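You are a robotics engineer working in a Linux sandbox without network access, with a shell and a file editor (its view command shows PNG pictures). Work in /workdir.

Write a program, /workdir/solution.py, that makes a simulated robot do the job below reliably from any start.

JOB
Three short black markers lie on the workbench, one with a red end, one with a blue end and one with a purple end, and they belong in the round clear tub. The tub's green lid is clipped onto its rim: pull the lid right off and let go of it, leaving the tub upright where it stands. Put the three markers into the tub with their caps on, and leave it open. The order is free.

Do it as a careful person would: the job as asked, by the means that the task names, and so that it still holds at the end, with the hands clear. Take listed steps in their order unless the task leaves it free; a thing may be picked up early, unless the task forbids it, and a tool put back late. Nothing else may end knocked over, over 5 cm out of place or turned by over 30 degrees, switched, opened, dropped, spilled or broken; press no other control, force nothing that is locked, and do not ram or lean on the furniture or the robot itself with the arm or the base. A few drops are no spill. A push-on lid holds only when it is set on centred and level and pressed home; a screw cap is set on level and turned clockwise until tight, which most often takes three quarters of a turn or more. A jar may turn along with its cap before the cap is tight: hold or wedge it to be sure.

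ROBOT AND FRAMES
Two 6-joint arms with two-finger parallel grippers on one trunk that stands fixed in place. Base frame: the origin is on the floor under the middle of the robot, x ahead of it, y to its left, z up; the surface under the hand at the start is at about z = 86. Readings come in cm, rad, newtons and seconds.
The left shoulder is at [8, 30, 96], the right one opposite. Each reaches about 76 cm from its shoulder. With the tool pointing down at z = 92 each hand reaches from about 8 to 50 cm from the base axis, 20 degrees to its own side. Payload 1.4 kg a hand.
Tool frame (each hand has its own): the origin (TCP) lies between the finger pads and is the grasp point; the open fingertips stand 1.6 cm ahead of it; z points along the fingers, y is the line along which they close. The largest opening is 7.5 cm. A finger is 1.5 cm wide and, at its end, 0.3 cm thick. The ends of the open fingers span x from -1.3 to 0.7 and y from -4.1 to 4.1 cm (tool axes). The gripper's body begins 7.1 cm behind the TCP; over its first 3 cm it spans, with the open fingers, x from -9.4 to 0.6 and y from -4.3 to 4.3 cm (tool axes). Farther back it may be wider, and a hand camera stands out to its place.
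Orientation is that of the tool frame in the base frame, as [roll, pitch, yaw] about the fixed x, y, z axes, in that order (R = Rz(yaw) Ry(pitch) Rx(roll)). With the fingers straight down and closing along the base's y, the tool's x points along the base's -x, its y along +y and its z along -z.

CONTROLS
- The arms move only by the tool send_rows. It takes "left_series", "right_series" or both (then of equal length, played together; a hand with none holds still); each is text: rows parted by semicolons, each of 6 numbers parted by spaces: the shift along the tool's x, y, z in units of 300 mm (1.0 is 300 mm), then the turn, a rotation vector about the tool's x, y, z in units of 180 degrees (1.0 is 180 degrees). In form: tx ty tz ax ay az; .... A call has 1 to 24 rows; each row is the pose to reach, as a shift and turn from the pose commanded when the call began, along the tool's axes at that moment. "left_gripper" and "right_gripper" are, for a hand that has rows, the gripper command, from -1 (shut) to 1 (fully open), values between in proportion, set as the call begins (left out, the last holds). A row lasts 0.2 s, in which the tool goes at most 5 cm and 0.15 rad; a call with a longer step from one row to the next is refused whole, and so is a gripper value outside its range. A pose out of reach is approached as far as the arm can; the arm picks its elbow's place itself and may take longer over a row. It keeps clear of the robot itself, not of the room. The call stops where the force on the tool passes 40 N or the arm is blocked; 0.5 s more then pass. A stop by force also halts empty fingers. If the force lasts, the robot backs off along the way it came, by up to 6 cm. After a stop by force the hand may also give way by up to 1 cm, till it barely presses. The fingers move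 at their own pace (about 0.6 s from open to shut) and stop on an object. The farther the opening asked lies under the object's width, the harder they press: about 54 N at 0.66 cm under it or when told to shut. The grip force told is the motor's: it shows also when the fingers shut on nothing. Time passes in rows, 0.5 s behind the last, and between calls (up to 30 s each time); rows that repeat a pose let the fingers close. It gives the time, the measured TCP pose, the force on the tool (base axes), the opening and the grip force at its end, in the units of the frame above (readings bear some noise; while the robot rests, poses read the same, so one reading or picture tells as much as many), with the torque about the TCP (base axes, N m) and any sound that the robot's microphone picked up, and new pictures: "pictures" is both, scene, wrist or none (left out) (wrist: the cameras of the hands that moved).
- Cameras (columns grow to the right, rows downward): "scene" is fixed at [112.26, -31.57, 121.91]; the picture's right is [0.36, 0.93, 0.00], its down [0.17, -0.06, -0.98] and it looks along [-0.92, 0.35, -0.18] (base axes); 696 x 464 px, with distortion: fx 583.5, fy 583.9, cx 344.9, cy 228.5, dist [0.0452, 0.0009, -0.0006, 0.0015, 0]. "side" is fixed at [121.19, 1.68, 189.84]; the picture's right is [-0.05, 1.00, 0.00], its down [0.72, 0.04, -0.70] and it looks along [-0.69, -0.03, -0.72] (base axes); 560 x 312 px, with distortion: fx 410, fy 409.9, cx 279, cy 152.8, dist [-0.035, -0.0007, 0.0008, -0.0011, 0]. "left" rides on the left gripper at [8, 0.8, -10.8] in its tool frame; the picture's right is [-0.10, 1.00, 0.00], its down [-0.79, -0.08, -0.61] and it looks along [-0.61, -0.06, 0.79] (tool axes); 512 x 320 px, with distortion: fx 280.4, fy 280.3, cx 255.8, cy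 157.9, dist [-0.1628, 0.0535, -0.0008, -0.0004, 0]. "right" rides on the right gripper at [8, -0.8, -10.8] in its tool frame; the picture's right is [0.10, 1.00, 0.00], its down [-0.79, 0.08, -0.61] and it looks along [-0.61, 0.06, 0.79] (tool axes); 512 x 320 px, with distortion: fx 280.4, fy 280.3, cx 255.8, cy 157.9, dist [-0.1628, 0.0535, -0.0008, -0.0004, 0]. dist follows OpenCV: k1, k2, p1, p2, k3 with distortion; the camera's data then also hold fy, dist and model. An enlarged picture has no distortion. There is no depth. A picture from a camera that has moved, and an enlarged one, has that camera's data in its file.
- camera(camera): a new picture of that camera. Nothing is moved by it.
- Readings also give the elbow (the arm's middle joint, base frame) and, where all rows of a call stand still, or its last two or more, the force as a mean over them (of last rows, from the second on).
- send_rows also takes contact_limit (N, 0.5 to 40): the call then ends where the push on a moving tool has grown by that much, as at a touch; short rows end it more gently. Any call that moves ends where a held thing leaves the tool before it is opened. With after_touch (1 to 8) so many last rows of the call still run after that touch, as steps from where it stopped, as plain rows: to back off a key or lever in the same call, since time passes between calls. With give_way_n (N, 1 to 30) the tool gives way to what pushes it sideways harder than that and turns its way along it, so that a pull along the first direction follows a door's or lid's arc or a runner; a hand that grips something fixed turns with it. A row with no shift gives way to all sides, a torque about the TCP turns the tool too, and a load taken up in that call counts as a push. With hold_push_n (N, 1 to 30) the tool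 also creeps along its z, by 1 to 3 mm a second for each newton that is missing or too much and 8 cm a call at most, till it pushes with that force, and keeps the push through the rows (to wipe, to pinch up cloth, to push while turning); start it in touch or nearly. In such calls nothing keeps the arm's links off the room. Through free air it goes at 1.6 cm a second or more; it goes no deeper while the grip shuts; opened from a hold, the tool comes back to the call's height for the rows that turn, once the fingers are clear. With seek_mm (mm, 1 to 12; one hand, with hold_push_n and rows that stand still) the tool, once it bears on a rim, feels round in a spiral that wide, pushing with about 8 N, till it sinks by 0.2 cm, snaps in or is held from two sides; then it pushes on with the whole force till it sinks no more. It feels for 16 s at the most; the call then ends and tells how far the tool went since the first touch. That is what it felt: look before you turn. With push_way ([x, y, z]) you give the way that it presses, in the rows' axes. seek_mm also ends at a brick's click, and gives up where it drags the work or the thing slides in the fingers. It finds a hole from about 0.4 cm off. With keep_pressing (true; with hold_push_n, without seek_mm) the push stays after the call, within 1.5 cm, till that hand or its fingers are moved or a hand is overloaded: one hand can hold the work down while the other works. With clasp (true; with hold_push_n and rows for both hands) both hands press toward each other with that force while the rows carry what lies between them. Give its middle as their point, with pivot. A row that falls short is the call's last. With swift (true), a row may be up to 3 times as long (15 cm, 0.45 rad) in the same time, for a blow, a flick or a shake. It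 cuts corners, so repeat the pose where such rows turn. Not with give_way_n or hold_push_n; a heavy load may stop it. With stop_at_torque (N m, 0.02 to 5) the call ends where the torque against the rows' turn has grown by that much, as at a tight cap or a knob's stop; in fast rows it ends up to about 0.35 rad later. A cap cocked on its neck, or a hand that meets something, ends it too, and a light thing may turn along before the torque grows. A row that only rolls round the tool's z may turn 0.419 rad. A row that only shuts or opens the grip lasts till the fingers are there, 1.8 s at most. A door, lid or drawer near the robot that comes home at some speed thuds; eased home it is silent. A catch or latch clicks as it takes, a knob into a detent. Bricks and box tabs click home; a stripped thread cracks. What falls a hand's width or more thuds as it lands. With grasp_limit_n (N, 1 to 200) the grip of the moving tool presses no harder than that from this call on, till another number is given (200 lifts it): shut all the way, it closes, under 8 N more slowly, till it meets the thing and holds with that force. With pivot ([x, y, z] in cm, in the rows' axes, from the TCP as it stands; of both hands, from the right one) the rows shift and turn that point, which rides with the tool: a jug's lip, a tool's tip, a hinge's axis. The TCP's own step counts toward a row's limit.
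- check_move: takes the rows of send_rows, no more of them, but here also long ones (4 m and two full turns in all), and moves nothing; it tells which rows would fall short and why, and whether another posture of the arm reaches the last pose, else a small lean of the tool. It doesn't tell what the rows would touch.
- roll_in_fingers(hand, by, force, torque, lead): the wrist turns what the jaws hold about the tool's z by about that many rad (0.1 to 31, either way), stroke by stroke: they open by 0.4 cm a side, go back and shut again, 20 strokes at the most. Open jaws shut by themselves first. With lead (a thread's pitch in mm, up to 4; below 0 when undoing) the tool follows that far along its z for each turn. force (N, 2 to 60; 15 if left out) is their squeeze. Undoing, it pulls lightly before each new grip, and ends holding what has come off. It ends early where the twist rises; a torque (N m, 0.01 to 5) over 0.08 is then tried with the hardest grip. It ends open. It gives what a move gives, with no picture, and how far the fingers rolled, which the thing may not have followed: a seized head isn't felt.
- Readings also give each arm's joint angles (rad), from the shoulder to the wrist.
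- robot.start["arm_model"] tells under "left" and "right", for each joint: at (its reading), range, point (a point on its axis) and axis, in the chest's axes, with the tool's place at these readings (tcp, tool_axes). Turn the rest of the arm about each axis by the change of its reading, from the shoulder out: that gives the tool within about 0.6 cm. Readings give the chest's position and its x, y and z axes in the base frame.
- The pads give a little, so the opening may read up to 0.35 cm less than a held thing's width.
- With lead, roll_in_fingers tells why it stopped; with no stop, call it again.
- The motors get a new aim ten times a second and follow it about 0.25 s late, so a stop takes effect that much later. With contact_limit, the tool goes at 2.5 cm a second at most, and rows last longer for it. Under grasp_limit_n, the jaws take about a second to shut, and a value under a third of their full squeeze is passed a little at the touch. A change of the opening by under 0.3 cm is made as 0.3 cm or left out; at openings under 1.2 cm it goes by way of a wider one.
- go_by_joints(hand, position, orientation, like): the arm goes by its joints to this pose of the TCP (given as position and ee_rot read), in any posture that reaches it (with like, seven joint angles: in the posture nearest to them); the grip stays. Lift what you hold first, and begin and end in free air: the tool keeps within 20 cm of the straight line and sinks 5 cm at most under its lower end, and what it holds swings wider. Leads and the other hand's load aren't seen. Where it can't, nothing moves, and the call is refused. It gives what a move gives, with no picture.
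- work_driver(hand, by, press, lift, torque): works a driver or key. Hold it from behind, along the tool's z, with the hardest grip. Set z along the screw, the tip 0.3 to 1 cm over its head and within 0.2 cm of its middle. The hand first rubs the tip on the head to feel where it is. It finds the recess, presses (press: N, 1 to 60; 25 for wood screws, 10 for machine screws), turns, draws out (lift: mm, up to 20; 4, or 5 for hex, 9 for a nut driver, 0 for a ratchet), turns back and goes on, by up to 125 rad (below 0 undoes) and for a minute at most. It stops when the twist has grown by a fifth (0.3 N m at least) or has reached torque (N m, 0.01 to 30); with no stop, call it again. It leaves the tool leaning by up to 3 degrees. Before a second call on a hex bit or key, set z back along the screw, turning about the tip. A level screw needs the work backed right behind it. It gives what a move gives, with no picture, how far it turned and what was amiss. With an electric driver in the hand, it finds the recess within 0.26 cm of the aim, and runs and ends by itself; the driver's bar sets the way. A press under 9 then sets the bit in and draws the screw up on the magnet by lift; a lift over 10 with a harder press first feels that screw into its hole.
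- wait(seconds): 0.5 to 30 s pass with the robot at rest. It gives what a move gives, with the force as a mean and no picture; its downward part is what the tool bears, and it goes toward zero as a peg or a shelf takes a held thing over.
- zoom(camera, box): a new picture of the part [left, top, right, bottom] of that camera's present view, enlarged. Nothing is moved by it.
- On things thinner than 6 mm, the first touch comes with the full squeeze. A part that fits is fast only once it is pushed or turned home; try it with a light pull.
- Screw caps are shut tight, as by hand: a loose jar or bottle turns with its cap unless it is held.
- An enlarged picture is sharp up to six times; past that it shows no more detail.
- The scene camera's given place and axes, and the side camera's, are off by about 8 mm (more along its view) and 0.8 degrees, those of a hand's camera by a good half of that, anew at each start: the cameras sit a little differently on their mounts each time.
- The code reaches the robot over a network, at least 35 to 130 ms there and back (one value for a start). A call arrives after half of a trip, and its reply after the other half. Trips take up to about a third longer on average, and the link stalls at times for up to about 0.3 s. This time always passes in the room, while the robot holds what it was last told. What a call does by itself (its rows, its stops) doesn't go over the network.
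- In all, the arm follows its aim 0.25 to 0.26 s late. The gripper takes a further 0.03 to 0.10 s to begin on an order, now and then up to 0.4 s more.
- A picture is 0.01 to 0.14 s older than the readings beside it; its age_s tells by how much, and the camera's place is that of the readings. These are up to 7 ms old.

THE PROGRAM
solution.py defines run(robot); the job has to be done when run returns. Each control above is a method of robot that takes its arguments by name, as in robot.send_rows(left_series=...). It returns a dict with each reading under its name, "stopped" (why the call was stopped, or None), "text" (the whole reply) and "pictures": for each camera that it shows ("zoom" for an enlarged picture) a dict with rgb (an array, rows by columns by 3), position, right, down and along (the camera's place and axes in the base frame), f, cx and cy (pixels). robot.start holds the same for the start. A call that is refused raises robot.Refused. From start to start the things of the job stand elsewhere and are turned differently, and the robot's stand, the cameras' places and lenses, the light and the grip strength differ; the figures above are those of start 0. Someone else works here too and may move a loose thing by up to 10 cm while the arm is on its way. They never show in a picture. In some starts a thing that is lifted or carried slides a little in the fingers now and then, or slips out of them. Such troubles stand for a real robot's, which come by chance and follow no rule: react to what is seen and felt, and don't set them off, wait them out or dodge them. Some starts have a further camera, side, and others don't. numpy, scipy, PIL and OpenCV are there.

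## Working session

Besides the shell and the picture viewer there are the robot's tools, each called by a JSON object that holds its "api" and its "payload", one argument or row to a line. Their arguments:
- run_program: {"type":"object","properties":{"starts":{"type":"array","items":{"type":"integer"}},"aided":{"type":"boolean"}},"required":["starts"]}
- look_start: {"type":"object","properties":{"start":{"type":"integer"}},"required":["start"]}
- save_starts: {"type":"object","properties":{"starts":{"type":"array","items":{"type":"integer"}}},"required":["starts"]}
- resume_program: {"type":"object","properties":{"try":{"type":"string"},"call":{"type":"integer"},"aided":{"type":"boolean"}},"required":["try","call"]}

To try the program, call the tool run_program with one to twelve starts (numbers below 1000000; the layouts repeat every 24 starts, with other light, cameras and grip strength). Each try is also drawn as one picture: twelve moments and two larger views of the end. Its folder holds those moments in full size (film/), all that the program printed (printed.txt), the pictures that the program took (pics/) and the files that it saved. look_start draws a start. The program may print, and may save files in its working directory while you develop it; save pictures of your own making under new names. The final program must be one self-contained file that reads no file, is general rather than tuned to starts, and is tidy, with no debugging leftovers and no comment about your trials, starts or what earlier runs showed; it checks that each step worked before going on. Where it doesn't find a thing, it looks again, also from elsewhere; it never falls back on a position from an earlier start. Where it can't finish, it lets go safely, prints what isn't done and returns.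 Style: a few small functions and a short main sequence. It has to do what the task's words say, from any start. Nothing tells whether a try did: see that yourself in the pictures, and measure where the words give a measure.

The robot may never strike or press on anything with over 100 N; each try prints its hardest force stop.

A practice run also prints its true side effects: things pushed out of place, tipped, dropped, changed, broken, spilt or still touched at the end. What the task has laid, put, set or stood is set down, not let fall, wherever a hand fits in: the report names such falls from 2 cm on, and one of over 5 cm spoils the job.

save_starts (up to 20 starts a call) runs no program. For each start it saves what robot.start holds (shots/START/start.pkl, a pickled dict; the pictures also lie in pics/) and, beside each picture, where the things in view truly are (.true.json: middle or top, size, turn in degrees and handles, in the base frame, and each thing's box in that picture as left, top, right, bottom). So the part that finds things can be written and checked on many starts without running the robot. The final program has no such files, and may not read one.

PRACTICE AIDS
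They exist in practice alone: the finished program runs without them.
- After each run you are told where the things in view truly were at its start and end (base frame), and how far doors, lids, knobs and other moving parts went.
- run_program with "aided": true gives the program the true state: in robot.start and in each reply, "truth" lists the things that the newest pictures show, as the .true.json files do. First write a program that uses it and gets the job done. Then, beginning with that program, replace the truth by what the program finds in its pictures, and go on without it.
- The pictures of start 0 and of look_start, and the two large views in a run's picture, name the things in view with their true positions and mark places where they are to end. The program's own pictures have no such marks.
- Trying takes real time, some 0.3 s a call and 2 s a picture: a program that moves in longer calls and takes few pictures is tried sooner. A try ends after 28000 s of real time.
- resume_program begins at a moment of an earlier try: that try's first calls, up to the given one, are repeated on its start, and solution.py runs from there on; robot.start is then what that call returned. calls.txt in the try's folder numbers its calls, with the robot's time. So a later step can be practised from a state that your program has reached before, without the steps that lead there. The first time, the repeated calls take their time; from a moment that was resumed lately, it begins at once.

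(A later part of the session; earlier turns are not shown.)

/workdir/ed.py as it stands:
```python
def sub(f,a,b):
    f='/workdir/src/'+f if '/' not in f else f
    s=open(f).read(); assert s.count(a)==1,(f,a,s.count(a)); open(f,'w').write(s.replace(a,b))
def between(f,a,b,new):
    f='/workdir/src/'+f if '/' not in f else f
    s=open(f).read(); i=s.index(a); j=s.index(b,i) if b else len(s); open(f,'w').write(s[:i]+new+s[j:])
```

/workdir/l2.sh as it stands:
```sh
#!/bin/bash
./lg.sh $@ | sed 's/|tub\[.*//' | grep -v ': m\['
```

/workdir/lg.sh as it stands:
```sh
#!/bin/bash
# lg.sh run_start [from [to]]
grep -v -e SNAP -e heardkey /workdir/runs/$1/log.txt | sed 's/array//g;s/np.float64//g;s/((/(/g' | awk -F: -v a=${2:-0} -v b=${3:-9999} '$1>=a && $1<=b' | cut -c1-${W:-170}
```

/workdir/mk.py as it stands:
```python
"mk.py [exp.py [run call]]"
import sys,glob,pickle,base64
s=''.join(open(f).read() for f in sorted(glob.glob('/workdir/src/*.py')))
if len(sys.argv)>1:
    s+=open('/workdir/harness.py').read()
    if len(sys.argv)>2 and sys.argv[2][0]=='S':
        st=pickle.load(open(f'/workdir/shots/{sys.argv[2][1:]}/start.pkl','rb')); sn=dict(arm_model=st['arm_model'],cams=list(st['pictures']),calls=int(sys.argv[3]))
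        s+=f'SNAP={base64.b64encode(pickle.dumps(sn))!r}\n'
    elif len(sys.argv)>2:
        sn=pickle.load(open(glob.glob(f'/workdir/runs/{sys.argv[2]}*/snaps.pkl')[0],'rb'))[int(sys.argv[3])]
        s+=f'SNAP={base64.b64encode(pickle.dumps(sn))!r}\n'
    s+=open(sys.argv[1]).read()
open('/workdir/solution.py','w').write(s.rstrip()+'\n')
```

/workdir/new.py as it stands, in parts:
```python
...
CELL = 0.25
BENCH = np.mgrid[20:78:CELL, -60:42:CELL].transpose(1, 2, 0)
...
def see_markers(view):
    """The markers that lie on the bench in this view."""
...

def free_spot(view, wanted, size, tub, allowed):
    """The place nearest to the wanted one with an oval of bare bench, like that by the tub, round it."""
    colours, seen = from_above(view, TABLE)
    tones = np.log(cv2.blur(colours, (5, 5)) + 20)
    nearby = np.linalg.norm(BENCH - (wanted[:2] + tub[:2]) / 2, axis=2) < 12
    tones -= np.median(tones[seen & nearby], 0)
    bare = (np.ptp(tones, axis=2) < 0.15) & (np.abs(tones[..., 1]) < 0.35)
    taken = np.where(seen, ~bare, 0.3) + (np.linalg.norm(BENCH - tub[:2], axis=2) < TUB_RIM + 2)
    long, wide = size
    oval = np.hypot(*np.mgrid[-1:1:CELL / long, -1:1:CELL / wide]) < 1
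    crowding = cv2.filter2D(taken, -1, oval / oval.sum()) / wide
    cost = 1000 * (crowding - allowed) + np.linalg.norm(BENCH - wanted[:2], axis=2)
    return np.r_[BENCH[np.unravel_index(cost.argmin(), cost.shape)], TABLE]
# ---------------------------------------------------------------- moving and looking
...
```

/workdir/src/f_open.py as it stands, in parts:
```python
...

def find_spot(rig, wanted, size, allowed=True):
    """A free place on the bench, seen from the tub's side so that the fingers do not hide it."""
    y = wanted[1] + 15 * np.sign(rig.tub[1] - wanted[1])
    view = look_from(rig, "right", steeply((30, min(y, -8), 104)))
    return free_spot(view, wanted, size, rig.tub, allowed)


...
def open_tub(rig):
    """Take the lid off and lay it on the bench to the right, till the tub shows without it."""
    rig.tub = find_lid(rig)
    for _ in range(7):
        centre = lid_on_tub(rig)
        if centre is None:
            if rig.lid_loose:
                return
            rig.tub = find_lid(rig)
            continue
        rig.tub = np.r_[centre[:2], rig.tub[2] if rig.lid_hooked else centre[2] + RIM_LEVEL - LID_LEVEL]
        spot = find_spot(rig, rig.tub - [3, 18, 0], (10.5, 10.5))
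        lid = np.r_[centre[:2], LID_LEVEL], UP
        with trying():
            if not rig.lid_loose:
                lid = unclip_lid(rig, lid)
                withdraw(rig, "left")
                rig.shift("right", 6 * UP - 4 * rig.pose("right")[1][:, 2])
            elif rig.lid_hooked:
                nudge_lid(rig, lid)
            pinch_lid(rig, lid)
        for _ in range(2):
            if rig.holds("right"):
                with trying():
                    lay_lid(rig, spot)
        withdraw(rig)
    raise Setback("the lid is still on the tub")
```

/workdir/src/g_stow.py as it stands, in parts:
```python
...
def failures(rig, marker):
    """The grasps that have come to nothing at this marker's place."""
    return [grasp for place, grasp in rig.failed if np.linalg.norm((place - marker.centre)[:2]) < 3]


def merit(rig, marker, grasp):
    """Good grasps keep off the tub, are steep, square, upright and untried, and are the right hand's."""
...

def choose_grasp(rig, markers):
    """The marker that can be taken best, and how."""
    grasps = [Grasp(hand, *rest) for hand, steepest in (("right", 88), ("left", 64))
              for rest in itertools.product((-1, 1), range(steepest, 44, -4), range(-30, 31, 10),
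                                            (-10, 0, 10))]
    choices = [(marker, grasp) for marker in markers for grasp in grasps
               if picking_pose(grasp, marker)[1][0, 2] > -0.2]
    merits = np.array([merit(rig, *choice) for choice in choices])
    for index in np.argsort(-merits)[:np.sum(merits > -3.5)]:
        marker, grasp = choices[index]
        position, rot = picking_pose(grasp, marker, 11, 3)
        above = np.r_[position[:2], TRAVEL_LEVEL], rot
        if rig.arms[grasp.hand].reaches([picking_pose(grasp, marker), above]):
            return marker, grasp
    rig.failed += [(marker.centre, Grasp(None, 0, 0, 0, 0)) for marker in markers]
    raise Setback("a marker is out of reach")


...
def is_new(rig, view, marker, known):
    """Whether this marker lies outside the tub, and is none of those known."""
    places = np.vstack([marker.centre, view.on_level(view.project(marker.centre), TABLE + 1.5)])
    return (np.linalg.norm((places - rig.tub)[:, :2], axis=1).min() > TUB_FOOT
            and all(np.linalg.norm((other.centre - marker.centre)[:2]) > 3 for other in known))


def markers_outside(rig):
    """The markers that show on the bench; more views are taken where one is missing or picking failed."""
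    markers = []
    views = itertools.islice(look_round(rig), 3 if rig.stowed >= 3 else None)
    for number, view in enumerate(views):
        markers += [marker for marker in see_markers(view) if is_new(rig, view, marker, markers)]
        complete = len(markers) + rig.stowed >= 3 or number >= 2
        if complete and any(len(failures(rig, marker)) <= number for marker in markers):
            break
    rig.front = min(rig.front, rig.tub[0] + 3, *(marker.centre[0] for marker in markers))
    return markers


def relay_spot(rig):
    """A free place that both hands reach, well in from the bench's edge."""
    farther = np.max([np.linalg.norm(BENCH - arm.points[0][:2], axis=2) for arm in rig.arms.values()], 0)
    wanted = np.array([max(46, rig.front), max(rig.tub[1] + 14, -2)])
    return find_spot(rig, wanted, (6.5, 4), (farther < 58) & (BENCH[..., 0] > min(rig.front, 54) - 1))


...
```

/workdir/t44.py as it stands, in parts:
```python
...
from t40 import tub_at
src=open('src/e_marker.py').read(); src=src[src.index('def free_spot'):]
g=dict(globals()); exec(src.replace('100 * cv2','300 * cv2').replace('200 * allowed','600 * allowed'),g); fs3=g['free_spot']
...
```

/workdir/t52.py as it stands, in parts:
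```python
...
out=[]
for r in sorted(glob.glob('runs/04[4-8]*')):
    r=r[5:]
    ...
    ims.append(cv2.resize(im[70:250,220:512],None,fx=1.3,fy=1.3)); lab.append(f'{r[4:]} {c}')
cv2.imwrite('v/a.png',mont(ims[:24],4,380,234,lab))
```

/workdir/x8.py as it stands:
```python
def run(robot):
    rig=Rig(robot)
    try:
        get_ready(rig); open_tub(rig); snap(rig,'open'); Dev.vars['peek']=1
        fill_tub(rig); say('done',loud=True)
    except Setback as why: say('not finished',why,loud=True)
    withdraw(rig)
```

```bash
cd /workdir && python mk.py; for s in 28251 19170; do echo == $s; W=200 ./l2.sh 050_start$s 70 999 | grep -v -e see_tub -e see_held -e 'grip right 2.7' -e 'grip left' -e 'grip right'; done; for s in 43386 40359 6053 36323; do echo == $s; ./l2.sh 050_start$s 70 999 | grep -e choose -e free_spot -e 'pregrip 3.8'; done
```

```text
== 28251
72: felt4 m[-0.2 -0 0.5]|r[51.5 -31.7 87.7] a[30 30 -0] f[-3 1 4] o2.2
78: see ([57.8 -28.6 86.6]) ([1 3]))
82: see_markers [([53.2 12.9 88 ]) 1 ([52.3 13 86.9]))]
85: see_markers [([53.5 0.8 85.5]) 1 ([52.3 0 86.9])) ([52.8 14.2 86.4]) 1 ([52.3 13 86.9])) ([59.2 7.2 86 ]) 0 ([58.3 6 86.9]))]
85: choose_grasp ([53.5 0.8 85.5]) ('right' -1 52 0 0))
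89: see_markers [([51.5 12.9 88.2]) 1 ([52.3 13 86.9])) ([51.3 0.4 88.3]) -1 ([52.3 0 86.9]))]
91: see_markers [([51.8 12.9 87.9]) 1 ([52.3 13 86.9])) ([51.4 0.4 88 ]) -1 ([52.3 0 86.9]))]
99: felt3 m[0.2 -0 0.3]|r[51.7 0.5 88.4] a[-1 52 0] f[-2 0 5] o3.9
100: pregrip 0 [51.7 0.5 88.4] [-2 0 5] mk [52.3 0 86.9] tub [60.5 -8.7 91.5] 0
114: pregrip 2.7 [61.3 -9.3 98.2] [6 2 1] mk [61.9 -9.6 96.8] tub [60.5 -8.7 91.5] 0
120: see_markers [([53.3 12.9 88 ]) 2 ([52.3 13 86.9]))]
123: see_markers [([52.7 14.1 86.3]) 1 ([52.3 13 86.9]))]
126: see_markers [([53 12.3 86.9]) 1 ([52.3 13 86.9])) ([59 5.4 87.2]) 1 ([58.3 6 86.9]))]
126: choose_grasp ([53.3 12.9 88 ]) ('left' -1 64 0 0))
128: free_spot [52.2 3.2 86 ]
132: see_markers [([52.1 13.3 86.9]) 2 ([52.3 13 86.9]))]
134: see_markers [([52 13 86.8]) 2 ([52.3 13 86.9])) ([61.5 -7.6 86.3]) 29 ([60.8 -7.8 87.2]))]
138: felt2 m[0.1 0.1 -0.2]|l[52.6 12.9 87.8] a[1 64 -0] f[-2 0 5] o3.8
139: pregrip 0 [52.6 12.9 87.8] [-2 0 5] mk [52.3 13 86.9] tub [60.6 -8.7 91.5] 0
149: felt2 m[-0.1 0.1 -0.5]|l[53.1 3.1 88.2] a[-1 63 -1] f[6 -5 4] o1.6
150: pregrip 3.8 [53.1 3.1 88.2] [6 -5 4] mk [52.7 3.4 86.8] tub [60.6 -8.7 91.5] 0
153: OOR left an: row 4 (row 4: joint 4 at its end (1 is at the shoulder); short by 0.5 cm and 0.0 rad)
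158: see_markers []
161: see_markers [([53.4 4.6 86 ]) -1 ([52.7 3.5 86.9]))]
164: see_markers [([58.7 5.5 87.6]) -3 ([58.3 6.4 86.8])) ([53.3 2.8 87.4]) -1 ([52.7 3.5 86.9]))]
164: choose_grasp ([53.4 4.6 86 ]) ('right' -1 56 20 0))
167: see_markers [([57.5 6.6 88.3]) -4 ([58.3 6.4 86.8])) ([52 3.8 88.2]) -1 ([52.7 3.5 86.9]))]
169: see_markers [([57.6 6.5 88 ]) -5 ([58.3 6.4 86.8])) ([52.2 3.8 87.8]) -2 ([52.7 3.5 86.9]))]
174: felt3 m[-0 -0 0.3]|r[52.8 3.6 88.3] a[18 56 0] f[3 4 6] o3.8
175: pregrip 0 [52.8 3.6 88.3] [3 4 6] mk [52.7 3.5 86.9] tub [60.6 -8.7 91.5] 0
190: pregrip 2.7 [61.8 -9.1 98 ] [5 2 1] mk [62.1 -9.8 96.4] tub [60.6 -8.7 91.5] 0
196: see_markers []
199: see_markers [([59.5 7.5 85.7]) -5 ([58.3 6.4 86.8]))]
199: choose_grasp ([59.5 7.5 85.7]) ('left' -1 56 0 0))
202: free_spot [52.2 4 86 ]
206: see_markers [([58.3 6.6 87 ]) -4 ([58.3 6.4 86.8]))]
209: see_markers [([58.1 6.4 87 ]) -4 ([58.3 6.4 86.8]))]
214: felt2 m[0.2 0.1 -0.1]|l[58.4 6.3 87.9] a[-4 56 0] f[4 -3 5] o3.7
215: pregrip 0 [58.4 6.3 87.9] [4 -3 5] mk [58.3 6.4 86.8] tub [60.7 -8.6 91.5] 0
227: felt3 m[0.2 -0 -0.3]|l[52.5 4 88 ] a[-0 56 -0] f[-6 3 5] o1.6
228: pregrip 3.8 [52.5 4 88 ] [-6 3 5] mk [52.3 4.3 86.8] tub [60.7 -8.6 91.5] 0
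236: see_markers []
239: see_markers [([53.1 5.4 85.9]) -2 ([52.3 4.3 86.8]))]
239: choose_grasp ([53.1 5.4 85.9]) ('right' -1 56 20 0))
243: see_markers [([51.5 4.7 88.2]) -1 ([52.3 4.3 86.8]))]
245: see_markers [([51.7 4.7 87.9]) -2 ([52.3 4.3 86.8]))]
250: felt3 m[0.2 0.1 0.3]|r[52.1 4.3 88.4] a[18 56 -0] f[1 2 4] o3.8
251: pregrip 0 [52.1 4.3 88.4] [1 2 4] mk [52.3 4.3 86.8] tub [60.7 -8.6 91.5] 0
264: pregrip 2.7 [62.5 -9.2 99.1] [5 3 1] mk [62.6 -9.6 97.2] tub [60.7 -8.6 91.5] 0
270: see_markers []
273: see_markers []
276: see_markers []
276: done
== 19170
72: see ([49.8 -32.2 85.3]) ([3 -1]))
76: see_markers [([51.6 0.1 83.7]) 5 ([52.3 0 86.9])) ([49.7 13 83.7]) 4 ([52.3 13 86.9])) ([54.9 5.6 85.3]) 4 ([58.3 6 86.9]))]
76: choose_grasp ([51.6 0.1 83.7]) ('right' -1 60 0 0))
79: see_markers [([51.8 13 84.4]) 1 ([52.3 13 86.9])) ([59.2 6.2 84.1]) 4 ([58.3 6 86.9])) ([53.3 -0.7 84.9]) 5 ([52.3 0 86.9]))]
81: see_markers [([51.7 12.8 85 ]) -1 ([52.3 13 86.9])) ([53.3 -0.8 85.4]) 4 ([52.3 0 86.9]))]
84: felt1 m[0.3 -0.2 -1 ]|r[53.7 -0.6 87.1] a[5 60 0] f[-2 1 3] o4.0
85: pregrip 0 [53.7 -0.6 87.1] [-2 1 3] mk [52.3 0 86.9] tub [49.8 -13.1 91.5] 0
96: pregrip 2.7 [51.4 -13.4 93.3] [6 2 1] mk [50 -13 93.1] tub [49.8 -13.1 91.5] 0
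102: see_markers [([49.7 13 83.7]) 4 ([52.3 13 86.9])) ([54.3 5.3 85.9]) 4 ([58.3 6 86.9])) ([50.2 -12.9 85.1]) 18 ([50 -12.4 87.2]))]
102: choose_grasp ([54.3 5.3 85.9]) ('right' -1 52 10 0))
105: see_markers [([52.2 12.4 84.6]) 2 ([52.3 13 86.9])) ([59.4 5.8 84.5]) 4 ([58.3 6 86.9]))]
105: setback: the marker is not where it was
110: see_markers [([49.7 12.9 83.8]) 4 ([52.3 13 86.9])) ([54.9 5.6 85.3]) 4 ([58.3 6 86.9])) ([50.4 -12.9 85 ]) 18 ([50 -12.4 87.2]))]
110: choose_grasp ([49.7 12.9 83.8]) ('right' -1 52 20 0))
113: see_markers [([53 13 85]) 3 ([52.3 13 86.9])) ([59.3 6.2 85.4]) 4 ([58.3 6 86.9]))]
115: see_markers [([59.9 5.5 85.8]) 4 ([58.3 6 86.9]))]
115: setback: out of the right hand's reach
116: OOR right can: row 3 (row 3: the arm can't take that pose from this posture; short by 1.1 cm and 0.0 rad)
121: see_markers [([49.7 12.9 83.8]) 4 ([52.3 13 86.9])) ([54.6 5.4 85.6]) 4 ([58.3 6 86.9])) ([50.4 -12.9 85 ]) 18 ([50 -12.4 87.2]))]
124: see_markers [([59.4 4.5 88.1]) -1 ([58.3 6 86.9])) ([52.7 11.8 88.3]) -1 ([52.3 13 86.9]))]
124: choose_grasp ([54.6 5.4 85.6]) ('right' -1 56 0 10))
128: see_markers [([58.9 6 84.6]) 5 ([58.3 6 86.9])) ([51.6 12.5 84.8]) 4 ([52.3 13 86.9]))]
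128: setback: the marker is not where it was
133: see_markers [([49.9 13 83.6]) 4 ([52.3 13 86.9])) ([55 5.6 85.3]) 4 ([58.3 6 86.9])) ([50.5 -12.9 84.9]) 18 ([50 -12.4 87.2]))]
136: see_markers [([52.6 11.9 88.4]) -1 ([52.3 13 86.9])) ([59.8 4.3 87.7]) -2 ([58.3 6 86.9]))]
136: choose_grasp ([49.9 13 83.6]) ('right' -1 52 20 0))
140: see_markers [([53 13 84.9]) 3 ([52.3 13 86.9])) ([59.5 6.2 85.3]) 4 ([58.3 6 86.9]))]
144: see_markers [([59.9 5.5 85.9]) 4 ([58.3 6 86.9]))]
144: setback: out of the right hand's reach
145: OOR right can: row 4 (row 4: the arm can't take that pose from this posture; short by 1.8 cm and 0.0 rad)
149: see_markers [([49.8 13 83.6]) 4 ([52.3 13 86.9])) ([55 5.6 85.3]) 4 ([58.3 6 86.9])) ([50.3 -12.9 85 ]) 18 ([50 -12.4 87.2]))]
152: see_markers [([52.7 11.8 88.4]) -1 ([52.3 13 86.9])) ([59.5 4.5 88 ]) -2 ([58.3 6 86.9]))]
152: choose_grasp ([52.7 11.8 88.4]) ('left' -1 64 0 0))
155: free_spot [49.8 0.2 86 ]
159: see_markers [([51.8 12 88.4]) 0 ([52.3 13 86.9]))]
162: see_markers [([51.7 12.4 88.1]) 0 ([52.3 13 86.9]))]
168: felt4 m[0 -0 0.6]|l[52.4 12.4 88.3] a[0 64 0] f[3 -2 7] o3.8
169: pregrip 0 [52.4 12.4 88.3] [3 -2 7] mk [52.3 13 86.9] tub [49.8 -13.1 91.5] 0
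177: felt3 m[-0.1 0.1 -0.9]|l[50.5 0.1 88.5] a[-2 63 -1] f[5 -6 6] o1.6
178: pregrip 3.8 [50.5 0.1 88.5] [5 -6 6] mk [50.4 1 86.9] tub [49.8 -13.1 91.5] 0
181: OOR left an: row 5 (row 5: joint 4 at its end (1 is at the shoulder); short by 1.9 cm and 0.0 rad)
187: see_markers [([49 0.8 84.3]) 5 ([50.4 1 86.8])) ([55 5.6 85.3]) 4 ([58.3 6 86.9])) ([50.3 -12.9 85.1]) 18 ([50 -12.4 87.2]))]
187: choose_grasp ([49 0.8 84.3]) ('right' -1 64 0 0))
190: see_markers [([59.1 6.3 84.1]) 4 ([58.3 6 86.9])) ([50.7 0.3 85.2]) 5 ([50.4 1 86.8])) ([51.9 -13.9 86 ]) 22 ([50 -12.4 87.2]))]
192: see_markers [([50.8 0 85.7]) 5 ([50.4 1 86.8]))]
199: felt2 m[0.4 -0.1 -0.7]|r[51.1 0.2 87.2] a[6 64 0] f[1 2 7] o3.7
200: pregrip 0 [51.1 0.2 87.2] [1 2 7] mk [50.4 1 86.8] tub [49.8 -13.1 91.5] 0
213: pregrip 2.7 [51 -13.3 92.9] [3 1 2] mk [50.5 -12.9 92.6] tub [49.8 -13.1 91.5] 0
219: see_markers [([54.8 5.6 85.5]) 4 ([58.3 6 86.9]))]
222: see_markers [([59.6 4.5 88 ]) -2 ([58.3 6 86.9]))]
222: choose_grasp ([54.8 5.6 85.5]) ('right' -1 52 10 0))
226: see_markers [([59.3 6.1 84.6]) 4 ([58.3 6 86.9]))]
226: setback: the marker is not where it was
231: see_markers [([55.1 5.6 85.2]) 4 ([58.3 6 86.9]))]
234: see_markers [([59.8 4.3 87.7]) -2 ([58.3 6 86.9]))]
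234: choose_grasp ([59.8 4.3 87.7]) ('left' -1 52 0 0))
237: free_spot [49 0.2 86 ]
241: see_markers [([57 4.9 88.8]) 0 ([58.3 6 86.9]))]
245: see_markers [([57.1 5.2 88.6]) 0 ([58.3 6 86.9]))]
253: felt4 m[0.1 -0.1 0.7]|l[57.4 5.3 88.7] a[0 52 -0] f[0 -2 5] o3.7
254: pregrip 0 [57.4 5.3 88.7] [0 -2 5] mk [58.3 6 86.9] tub [49.8 -13.2 91.5] 0
262: felt1 m[0.3 0.1 -1 ]|l[49.1 0.1 88.6] a[-1 52 -0] f[-2 -1 6] o1.6
263: pregrip 3.8 [49.1 0.1 88.6] [-2 -1 6] mk [49.8 1 86.9] tub [49.8 -13.2 91.5] 0
271: see_markers [([48.6 0.7 84.3]) 4 ([49.8 1 86.8]))]
271: choose_grasp ([48.6 0.7 84.3]) ('right' -1 64 0 0))
274: see_markers [([50.3 0.2 85.1]) 4 ([49.8 1 86.8]))]
276: see_markers [([50.3 0 85.6]) 5 ([49.8 1 86.8]))]
279: felt1 m[0.1 -0.1 -0.8]|r[51 0.1 87.2] a[5 63 0] f[-2 -0 4] o4.0
280: pregrip 0 [51 0.1 87.2] [-2 -0 4] mk [49.8 1 86.8] tub [49.8 -13.2 91.5] 0
292: pregrip 2.7 [51 -13.6 93.6] [5 2 1] mk [49.9 -13.1 93.3] tub [49.8 -13.2 91.5] 0
298: see_markers []
301: see_markers []
304: see_markers []
304: done
== 43386
78: choose_grasp ([51.8 -0.5 83.8]) ('right' -1 60 0 0))
114: choose_grasp ([50.1 12.5 83.6]) ('right' -1 52 20 0))
152: choose_grasp ([59.8 4.4 87.6]) ('left' -1 52 0 0))
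155: free_spot [50 -0.2 86 ]
181: pregrip 3.8 [50.2 -0.4 88.7] [-5 2 4] mk [50.8 0.4 86.9] tub [49.6 -13.2 91.5] 0
189: choose_grasp ([49.8 -0.3 84.2]) ('right' -1 64 0 0))
== 40359
83: choose_grasp ([56.6 12.1 84.9]) ('left' -1 64 0 0))
85: free_spot [53.2 3.5 86 ]
107: pregrip 3.8 [54 3.4 87.9] [7 -5 6] mk [53.8 3.5 86.9] tub [53.2 -11.1 91.5] 0
121: choose_grasp ([53.4 2.5 85.3]) ('right' -1 56 10 0))
160: choose_grasp ([62.3 5.7 84.5]) ('left' -1 52 -10 0))
162: free_spot [52.5 3.8 86 ]
184: pregrip 3.8 [52.9 3.6 87.9] [1 -2 5] mk [52.7 3.7 86.9] tub [53.2 -11.1 91.5] 0
193: choose_grasp ([52.6 2.5 85.2]) ('right' -1 60 10 0))
222: choose_grasp ([57.9 -0.5 84.9]) ('left' -1 56 -10 -10))
224: free_spot [52.5 3.8 86 ]
248: pregrip 3.8 [53 3.5 88.1] [1 -3 6] mk [52.7 3.5 86.8] tub [53.2 -11 91.5] 0
256: choose_grasp ([52.8 2.5 85 ]) ('right' -1 56 10 0))
== 6053
80: choose_grasp ([52.1 0.2 85 ]) ('right' -1 56 10 -10))
118: choose_grasp ([52.5 14 87.2]) ('left' -1 64 0 0))
121: free_spot [52 2.8 86 ]
145: pregrip 3.8 [52.6 2.7 87.5] [5 -4 6] mk [52 2.3 86.9] tub [57.7 -10.8 91.5] 0
157: choose_grasp ([53.1 3.7 86.4]) ('right' -1 56 10 0))
192: choose_grasp ([57.7 6.7 85.7]) ('left' -1 60 -10 0))
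195: free_spot [51.8 3 86 ]
220: pregrip 3.8 [52.4 2.9 87.5] [4 -4 6] mk [51.5 2.5 86.9] tub [57.7 -10.8 91.5] 0
229: choose_grasp ([52.7 4 86.3]) ('right' -1 56 10 0))
== 36323
90: choose_grasp ([53.2 1.3 86.9]) ('right' -1 56 0 0))
126: choose_grasp ([52.7 14.2 87.9]) ('left' -1 64 0 0))
129: free_spot [52.8 -2 86 ]
153: pregrip 3.8 [53.4 -2.3 88.2] [10 -9 4] mk [53.1 -2.1 87 ] tub [50.7 -22.3 91.5] 0
164: choose_grasp ([53.7 -0.6 87.4]) ('right' -1 56 20 0))
199: choose_grasp ([59 6 86]) ('left' -1 56 0 0))
202: free_spot [52.8 -2 86 ]
224: pregrip 3.8 [53.1 -2.1 88 ] [1 -3 5] mk [53 -1.9 86.9] tub [50.7 -22.3 91.5] 0
232: choose_grasp ([53.2 -1.1 87.5]) ('right' -1 60 10 0))
```

```bash
cd /workdir && python - <<'E'
from ed import sub
sub('g_stow.py','(6.5, 4)','(7.5, 4.5)')
sub('g_stow.py','''        markers += [marker for marker in see_markers(view) if is_new(rig, view, marker, markers)]
''','''        known = [marker for marker in markers if not failures(rig, marker)]
        markers += [marker for marker in see_markers(view) if is_new(rig, view, marker, known)]
''')
E
python mk.py; cp solution.py new.py; sed -i 's/(6.5,4)/(7.5,4.5)/; s/runs\/04\[4-8\]\*/runs\/0[45][0457]*/' t52.py; sed -i "s/ims\[:24\]/ims[-24:]/; s/234,lab))/234,lab[-24:]))/" t52.py; python t52.py | tail -40; python -m pyflakes solution.py 2>/dev/null; awk 'length>110' solution.py
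```

```text
040_start235 147 19 [46.   6.2] [46.    6.25] [46.    6.25]
040_start279 79 15 [57.2  2.9] [53.25  3.5 ] [53.25  3.5 ]
040_start279 146 15 [57.2  2.9] [53.25  3.5 ] [53.25  3.5 ]
040_start279 216 15 [57.2  2.9] [53.25  3.5 ] [53.25  3.5 ]
044_start10089 135 9 [47.8  6.4] [47.75  6.5 ] [47.75  6.5 ]
044_start4035 110 3 [52.8  5.2] [52.   4.5] [52.    3.25]
044_start4035 176 3 [52.8  5.2] [52.  4.] [52.  4.]
044_start6053 102 5 [52.8  2.9] [52.    1.75] [52.    1.75]
044_start6053 169 5 [52.8  2.9] [52.    1.75] [52.    1.75]
045_start16143 78 15 [57.2  2.9] [53.25  3.5 ] [53.25  3.5 ]
045_start16143 136 15 [57.2  2.9] [53.25  3.5 ] [53.25  3.5 ]
045_start16143 196 15 [57.2  2.9] [53.25  2.25] [53.25  0.5 ]
045_start19170 204 18 [52.8  0.4] [52.  -0.5] [52.    0.25]
045_start20179 139 19 [46.   6.2] [46.    6.25] [46.    6.25]
047_start28251 81 3 [52.8  5.2] [52.    5.25] [52.    5.25]
047_start28251 190 3 [52.8  5.2] [52.    2.75] [52.75  3.75]
047_start28251 228 3 [52.8  5.2] [52.    2.75] [52.    3.75]
047_start28251 345 3 [52.8  5.2] [52.    4.75] [52.   -0.25]
047_start28251 377 3 [52.8  5.2] [52.   -0.75] [52.  -0.5]
047_start28251 448 3 [52.8  5.2] [52.    5.25] [52.    0.25]
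047_start40359 79 15 [57.2  2.9] [53.25  3.5 ] [53.25  3.5 ]
047_start40359 142 15 [57.2  2.9] [53.25  3.5 ] [53.25  3.5 ]
047_start40359 211 15 [57.2  2.9] [53.25  2.25] [53.25  0.75]
050_start28251 128 3 [52.8  5.2] [52.    4.25] [52.   2.5]
050_start28251 202 3 [52.8  5.2] [52.  5.] [52.    3.25]
050_start40359 85 15 [57.2  2.9] [53.25  3.5 ] [53.25  3.5 ]
050_start40359 162 15 [57.2  2.9] [53.25  3.5 ] [53.25  3.5 ]
050_start40359 224 15 [57.2  2.9] [53.25  3.5 ] [53.25  3.5 ]
050_start6053 121 5 [52.8  2.9] [52.  2.] [52.  2.]
050_start6053 195 5 [52.8  2.9] [52.  2.] [52.  2.]
```

View /workdir/v/a.png

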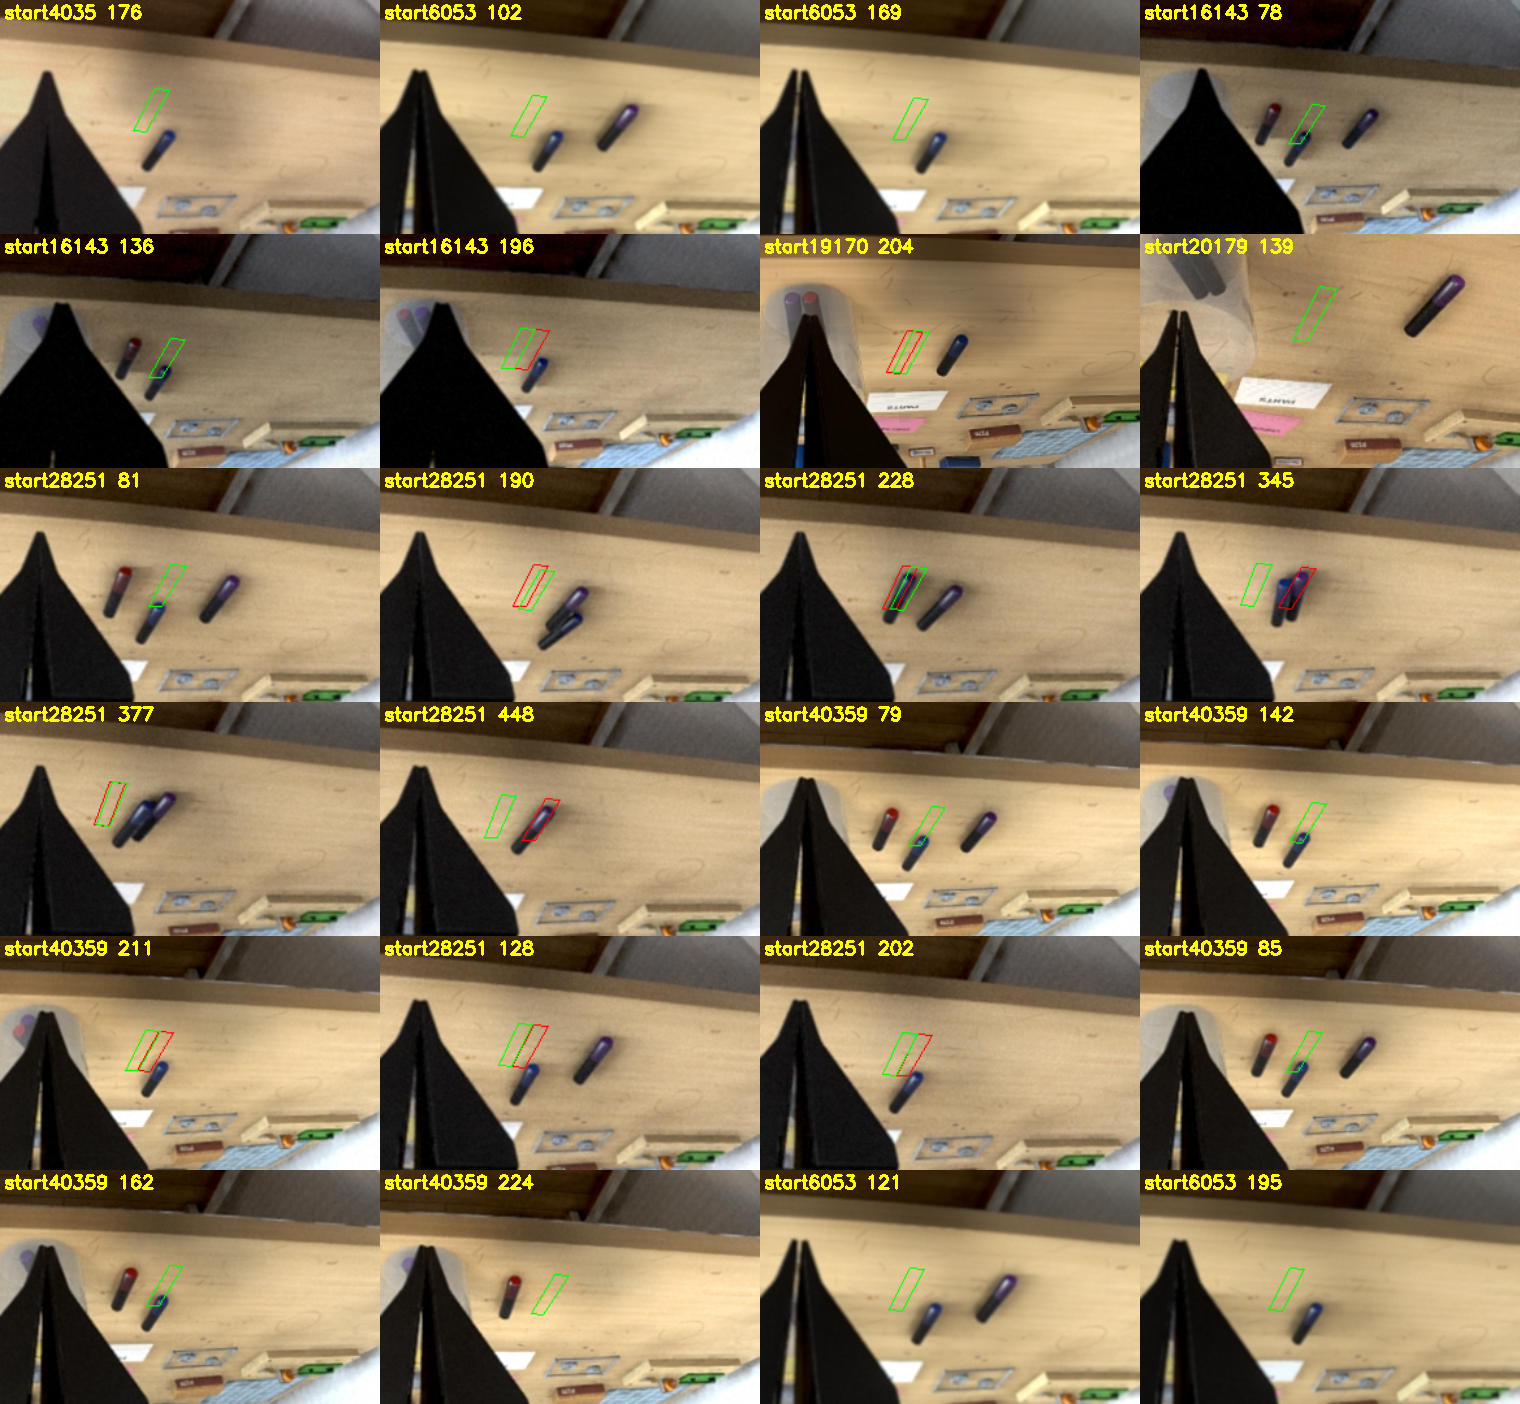

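```bash
cd /workdir && python - <<'E'
from ed import sub
sub('e_marker.py','''def free_spot(view, wanted, size, tub, allowed):
    """The place nearest to the wanted one with an oval of bare bench, like that by the tub, round it."""''',
'''def free_spot(view, wanted, ovals, tub, allowed):
    """The place nearest to the wanted one that has bare bench, like that by the tub, within these
    ovals (half axes along x and y); the narrower one is, the more it counts."""''')
sub('e_marker.py','''    long, wide = size
    oval = np.hypot(*np.mgrid[-1:1:CELL / long, -1:1:CELL / wide]) < 1
    crowding = cv2.filter2D(taken, -1, oval / oval.sum()) / wide
    cost = 1000 * (crowding - allowed) + np.linalg.norm(BENCH - wanted[:2], axis=2)
''','''    cost = np.linalg.norm(BENCH - wanted[:2], axis=2) - 2000 * allowed
    for long, wide in ovals:
        oval = np.hypot(*np.mgrid[-1:1:CELL / long, -1:1:CELL / wide]) < 1
        cost += 1000 / wide * cv2.filter2D(taken, -1, oval / oval.sum())
''')
sub('f_open.py','def find_spot(rig, wanted, size, allowed=True):','def find_spot(rig, wanted, ovals, allowed=True):')
sub('f_open.py','free_spot(view, wanted, size, rig.tub, allowed)','free_spot(view, wanted, ovals, rig.tub, allowed)')
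sub('f_open.py','(10.5, 10.5))','[(10.5, 10.5)])')
sub('g_stow.py','''    return find_spot(rig, wanted, (7.5, 4.5), (farther < 58) & (BENCH[..., 0] > min(rig.front, 54) - 1))''',
'''    allowed = (farther < 58) & (BENCH[..., 0] > min(rig.front, 54) - 1)
    return find_spot(rig, wanted, [(7.5, 4.5), (4.5, 2)], allowed)''')
E
python mk.py; cp solution.py new.py; sed -i 's/(7.5,4.5)/[(7.5,4.5),(4.5,2)]/' t52.py; python t52.py | tail -40; awk 'length>110' solution.py
```

```text
040_start235 147 19 [46.   6.2] [46.    6.25] [46.    6.25]
040_start279 79 15 [57.2  2.9] [53.25  3.5 ] [53.25  2.  ]
040_start279 146 15 [57.2  2.9] [53.25  3.5 ] [53.25  2.25]
040_start279 216 15 [57.2  2.9] [53.25  3.5 ] [53.25  2.25]
044_start10089 135 9 [47.8  6.4] [47.75  6.5 ] [47.75  6.5 ]
044_start4035 110 3 [52.8  5.2] [52.   4.5] [52.    3.25]
044_start4035 176 3 [52.8  5.2] [52.  4.] [52.  4.]
044_start6053 102 5 [52.8  2.9] [52.    1.75] [52.    1.75]
044_start6053 169 5 [52.8  2.9] [52.    1.75] [52.    1.75]
045_start16143 78 15 [57.2  2.9] [53.25  3.5 ] [53.25  2.  ]
045_start16143 136 15 [57.2  2.9] [53.25  3.5 ] [53.25  2.  ]
045_start16143 196 15 [57.2  2.9] [53.25  2.25] [53.25  0.5 ]
045_start19170 204 18 [52.8  0.4] [52.  -0.5] [52.    0.25]
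045_start20179 139 19 [46.   6.2] [46.    6.25] [46.    6.25]
047_start28251 81 3 [52.8  5.2] [52.    5.25] [52.    5.25]
047_start28251 190 3 [52.8  5.2] [52.    2.75] [52.75  3.75]
047_start28251 228 3 [52.8  5.2] [52.    2.75] [52.   0.5]
047_start28251 345 3 [52.8  5.2] [52.    4.75] [52.    0.25]
047_start28251 377 3 [52.8  5.2] [52.   -0.75] [52.   -0.25]
047_start28251 448 3 [52.8  5.2] [52.    5.25] [52.    0.75]
047_start40359 79 15 [57.2  2.9] [53.25  3.5 ] [53.25  1.75]
047_start40359 142 15 [57.2  2.9] [53.25  3.5 ] [53.25  2.25]
047_start40359 211 15 [57.2  2.9] [53.25  2.25] [53.25  0.75]
050_start28251 128 3 [52.8  5.2] [52.    4.25] [52.   2.5]
050_start28251 202 3 [52.8  5.2] [52.  5.] [52.    3.25]
050_start40359 85 15 [57.2  2.9] [53.25  3.5 ] [53.25  2.25]
050_start40359 162 15 [57.2  2.9] [53.25  3.5 ] [53.25  2.25]
050_start40359 224 15 [57.2  2.9] [53.25  3.5 ] [53.25  3.5 ]
050_start6053 121 5 [52.8  2.9] [52.  2.] [52.  2.]
050_start6053 195 5 [52.8  2.9] [52.  2.] [52.  2.]
```

View /workdir/v/a.png

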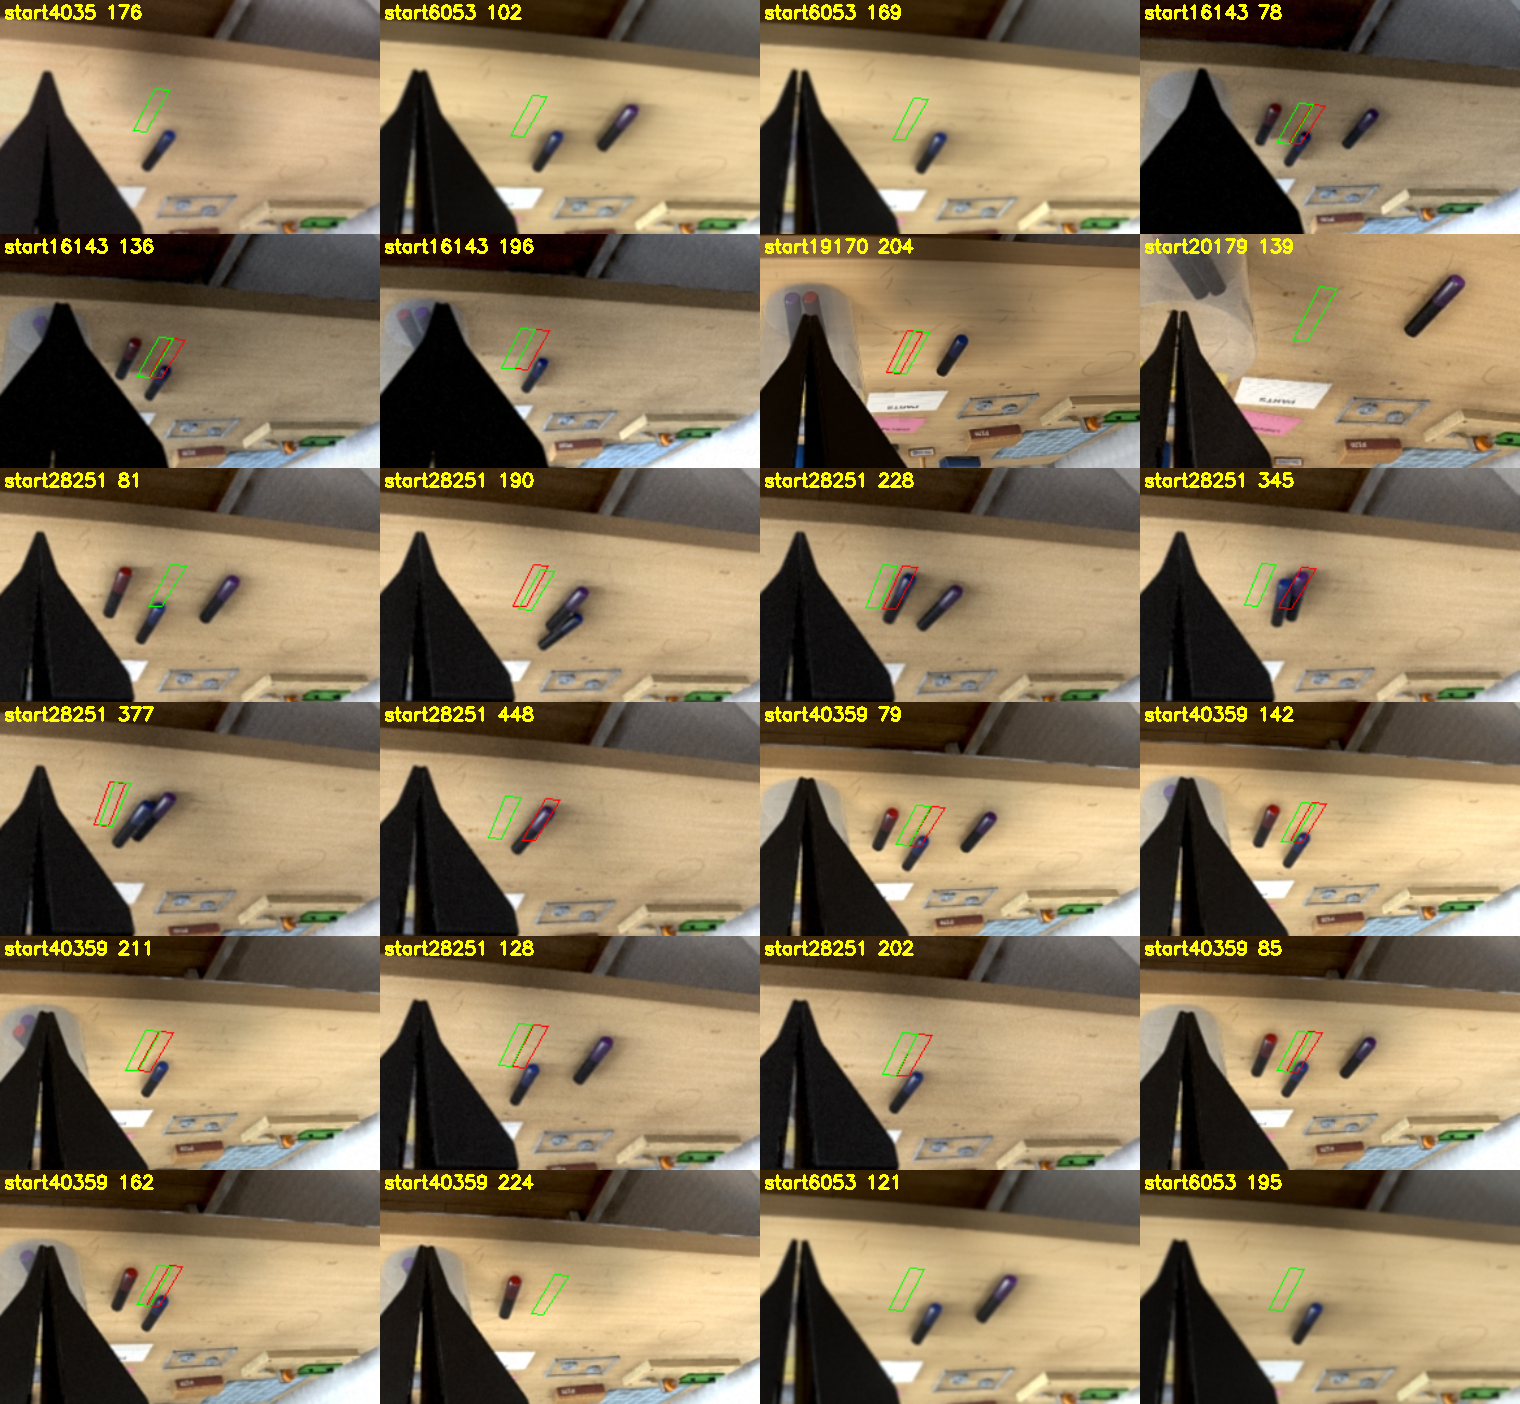

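```bash
cd /workdir && python - <<'E'
from ed import sub, between
sub('e_marker.py','''def free_spot(view, wanted, ovals, tub, allowed):
    """The place nearest to the wanted one that has bare bench, like that by the tub, within these
    ovals (half axes along x and y); the narrower one is, the more it counts."""''',
'''def free_spot(view, wanted, size, tub, allowed):
    """The place nearest to the wanted one with an oval of bare bench, like that by the tub, round it."""''')
sub('e_marker.py','''    cost = np.linalg.norm(BENCH - wanted[:2], axis=2) - 2000 * allowed
    for long, wide in ovals:
        oval = np.hypot(*np.mgrid[-1:1:CELL / long, -1:1:CELL / wide]) < 1
        cost += 1000 / wide * cv2.filter2D(taken, -1, oval / oval.sum())
''','''    long, wide = size
    oval = np.hypot(*np.mgrid[-1:1:CELL / long, -1:1:CELL / wide]) < 1
    crowding = cv2.filter2D(taken, -1, oval / oval.sum()) / wide
    cost = 1000 * (crowding - allowed) + np.linalg.norm(BENCH - wanted[:2], axis=2)
''')
sub('f_open.py','def find_spot(rig, wanted, ovals, allowed=True):','def find_spot(rig, wanted, size, allowed=True):')
sub('f_open.py','free_spot(view, wanted, ovals, rig.tub, allowed)','free_spot(view, wanted, size, rig.tub, allowed)')
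sub('f_open.py','[(10.5, 10.5)])','(10.5, 10.5))')
sub('g_stow.py','''    wanted = np.array([max(46, rig.front), max(rig.tub[1] + 14, -2)])
''','')
sub('g_stow.py','find_spot(rig, wanted, [(7.5, 4.5), (4.5, 2)], allowed)','find_spot(rig, between_hands(rig), (6.5, 4), allowed)')
sub('g_stow.py','''def choose_grasp(rig, markers):
    """The marker that can be taken best, and how."""
''','''def between_hands(rig):
    """About where the left hand should lay a marker for the right one."""
    return np.array([max(46, rig.front), max(rig.tub[1] + 14, -2)])


def choose_grasp(rig, markers):
    """The marker that can be taken best, and how; the left hand first clears the place to pass them on."""
''')
sub('g_stow.py','''    merits = np.array([merit(rig, *choice) for choice in choices])
    for index in np.argsort(-merits)[:np.sum(merits > -3.5)]:
''','''    merits = np.array([merit(rig, *choice) for choice in choices])
    in_the_way = min(markers, key=lambda marker: np.linalg.norm(marker.centre[:2] - between_hands(rig)))
    later = np.array([grasp.hand == "left" and marker is not in_the_way for marker, grasp in choices])
    ranks = np.where(merits > -3.5, 1.2 * later - merits, np.inf)
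    for index in np.argsort(ranks)[:np.isfinite(ranks).sum()]:
''')
E
python mk.py; awk 'length>110' solution.py; diff solution.py cand_047.py; python mk.py x8.py
```

```text
678,679c678,679
< def free_spot(view, wanted, size, tub, allowed):
<     """The place nearest to the wanted one with an oval of bare bench, like that by the tub, round it."""
---
> def free_spot(view, wanted, radius, tub, allowed):
>     """The place nearest to the wanted one that has bare bench, like that by the tub, all round."""
686,690c686,688
<     long, wide = size
<     oval = np.hypot(*np.mgrid[-1:1:CELL / long, -1:1:CELL / wide]) < 1
<     crowding = cv2.filter2D(taken, -1, oval / oval.sum()) / wide
<     cost = 1000 * (crowding - allowed) + np.linalg.norm(BENCH - wanted[:2], axis=2)
<     return np.r_[BENCH[np.unravel_index(cost.argmin(), cost.shape)], TABLE]
---
>     disc = np.hypot(*np.mgrid[-radius:radius:CELL, -radius:radius:CELL]) < radius
>     cost = 100 * cv2.filter2D(taken, -1, disc / disc.sum()) + np.linalg.norm(BENCH - wanted[:2], axis=2)
>     return np.r_[BENCH[np.unravel_index((cost - 200 * allowed).argmin(), cost.shape)], TABLE]
773c771
< def find_spot(rig, wanted, size, allowed=True):
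---
> def find_spot(rig, wanted, radius, allowed=True):
777c775
<     return free_spot(view, wanted, size, rig.tub, allowed)
---
>     return free_spot(view, wanted, radius, rig.tub, allowed)
999,1000c997
<         spot = find_spot(rig, rig.tub - [3, 18, 0], (10.5, 10.5))
<         lid = np.r_[centre[:2], LID_LEVEL], UP
---
>         spot, lid = find_spot(rig, rig.tub - [3, 18, 0], 10.5), (np.r_[centre[:2], LID_LEVEL], UP)
1060,1064d1056
< def between_hands(rig):
<     """About where the left hand should lay a marker for the right one."""
<     return np.array([max(46, rig.front), max(rig.tub[1] + 14, -2)])
< 
< 
1066c1058
<     """The marker that can be taken best, and how; the left hand first clears the place to pass them on."""
---
>     """The marker that can be taken best, and how."""
1073,1076c1065
<     in_the_way = min(markers, key=lambda marker: np.linalg.norm(marker.centre[:2] - between_hands(rig)))
<     later = np.array([grasp.hand == "left" and marker is not in_the_way for marker, grasp in choices])
<     ranks = np.where(merits > -3.5, 1.2 * later - merits, np.inf)
<     for index in np.argsort(ranks)[:np.isfinite(ranks).sum()]:
---
>     for index in np.argsort(-merits)[:np.sum(merits > -3.5)]:
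1220,1226d1208
< def is_new(rig, view, marker, known):
<     """Whether this marker lies outside the tub, and is none of those known."""
<     places = np.vstack([marker.centre, view.on_level(view.project(marker.centre), TABLE + 1.5)])
<     return (np.linalg.norm((places - rig.tub)[:, :2], axis=1).min() > TUB_FOOT
<             and all(np.linalg.norm((other.centre - marker.centre)[:2]) > 3 for other in known))
< 
< 
1228c1210
<     """The markers that show on the bench; more views are taken where one is missing or picking failed."""
---
>     """The markers that show on the bench; more views are taken where picking has failed."""
1232,1235c1214,1218
<         known = [marker for marker in markers if not failures(rig, marker)]
<         markers += [marker for marker in see_markers(view) if is_new(rig, view, marker, known)]
<         complete = len(markers) + rig.stowed >= 3 or number >= 2
<         if complete and any(len(failures(rig, marker)) <= number for marker in markers):
---
>         for marker in see_markers(view):
>             places = np.vstack([marker.centre, view.on_level(view.project(marker.centre), TABLE + 1.5)])
>             if np.linalg.norm((places - rig.tub)[:, :2], axis=1).min() > TUB_FOOT:
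>                 markers.append(marker)
>         if any(len(failures(rig, marker)) <= number for marker in markers):
1244,1245c1227,1228
<     allowed = (farther < 58) & (BENCH[..., 0] > min(rig.front, 54) - 1)
<     return find_spot(rig, between_hands(rig), (6.5, 4), allowed)
---
>     wanted = np.array([max(46, rig.front), max(rig.tub[1] + 14, -2)])
>     return find_spot(rig, wanted, 6, (farther < 58) & (BENCH[..., 0] > min(rig.front, 54) - 1))
1265c1248
<     for _ in range(20):
---
>     for _ in range(16):
```

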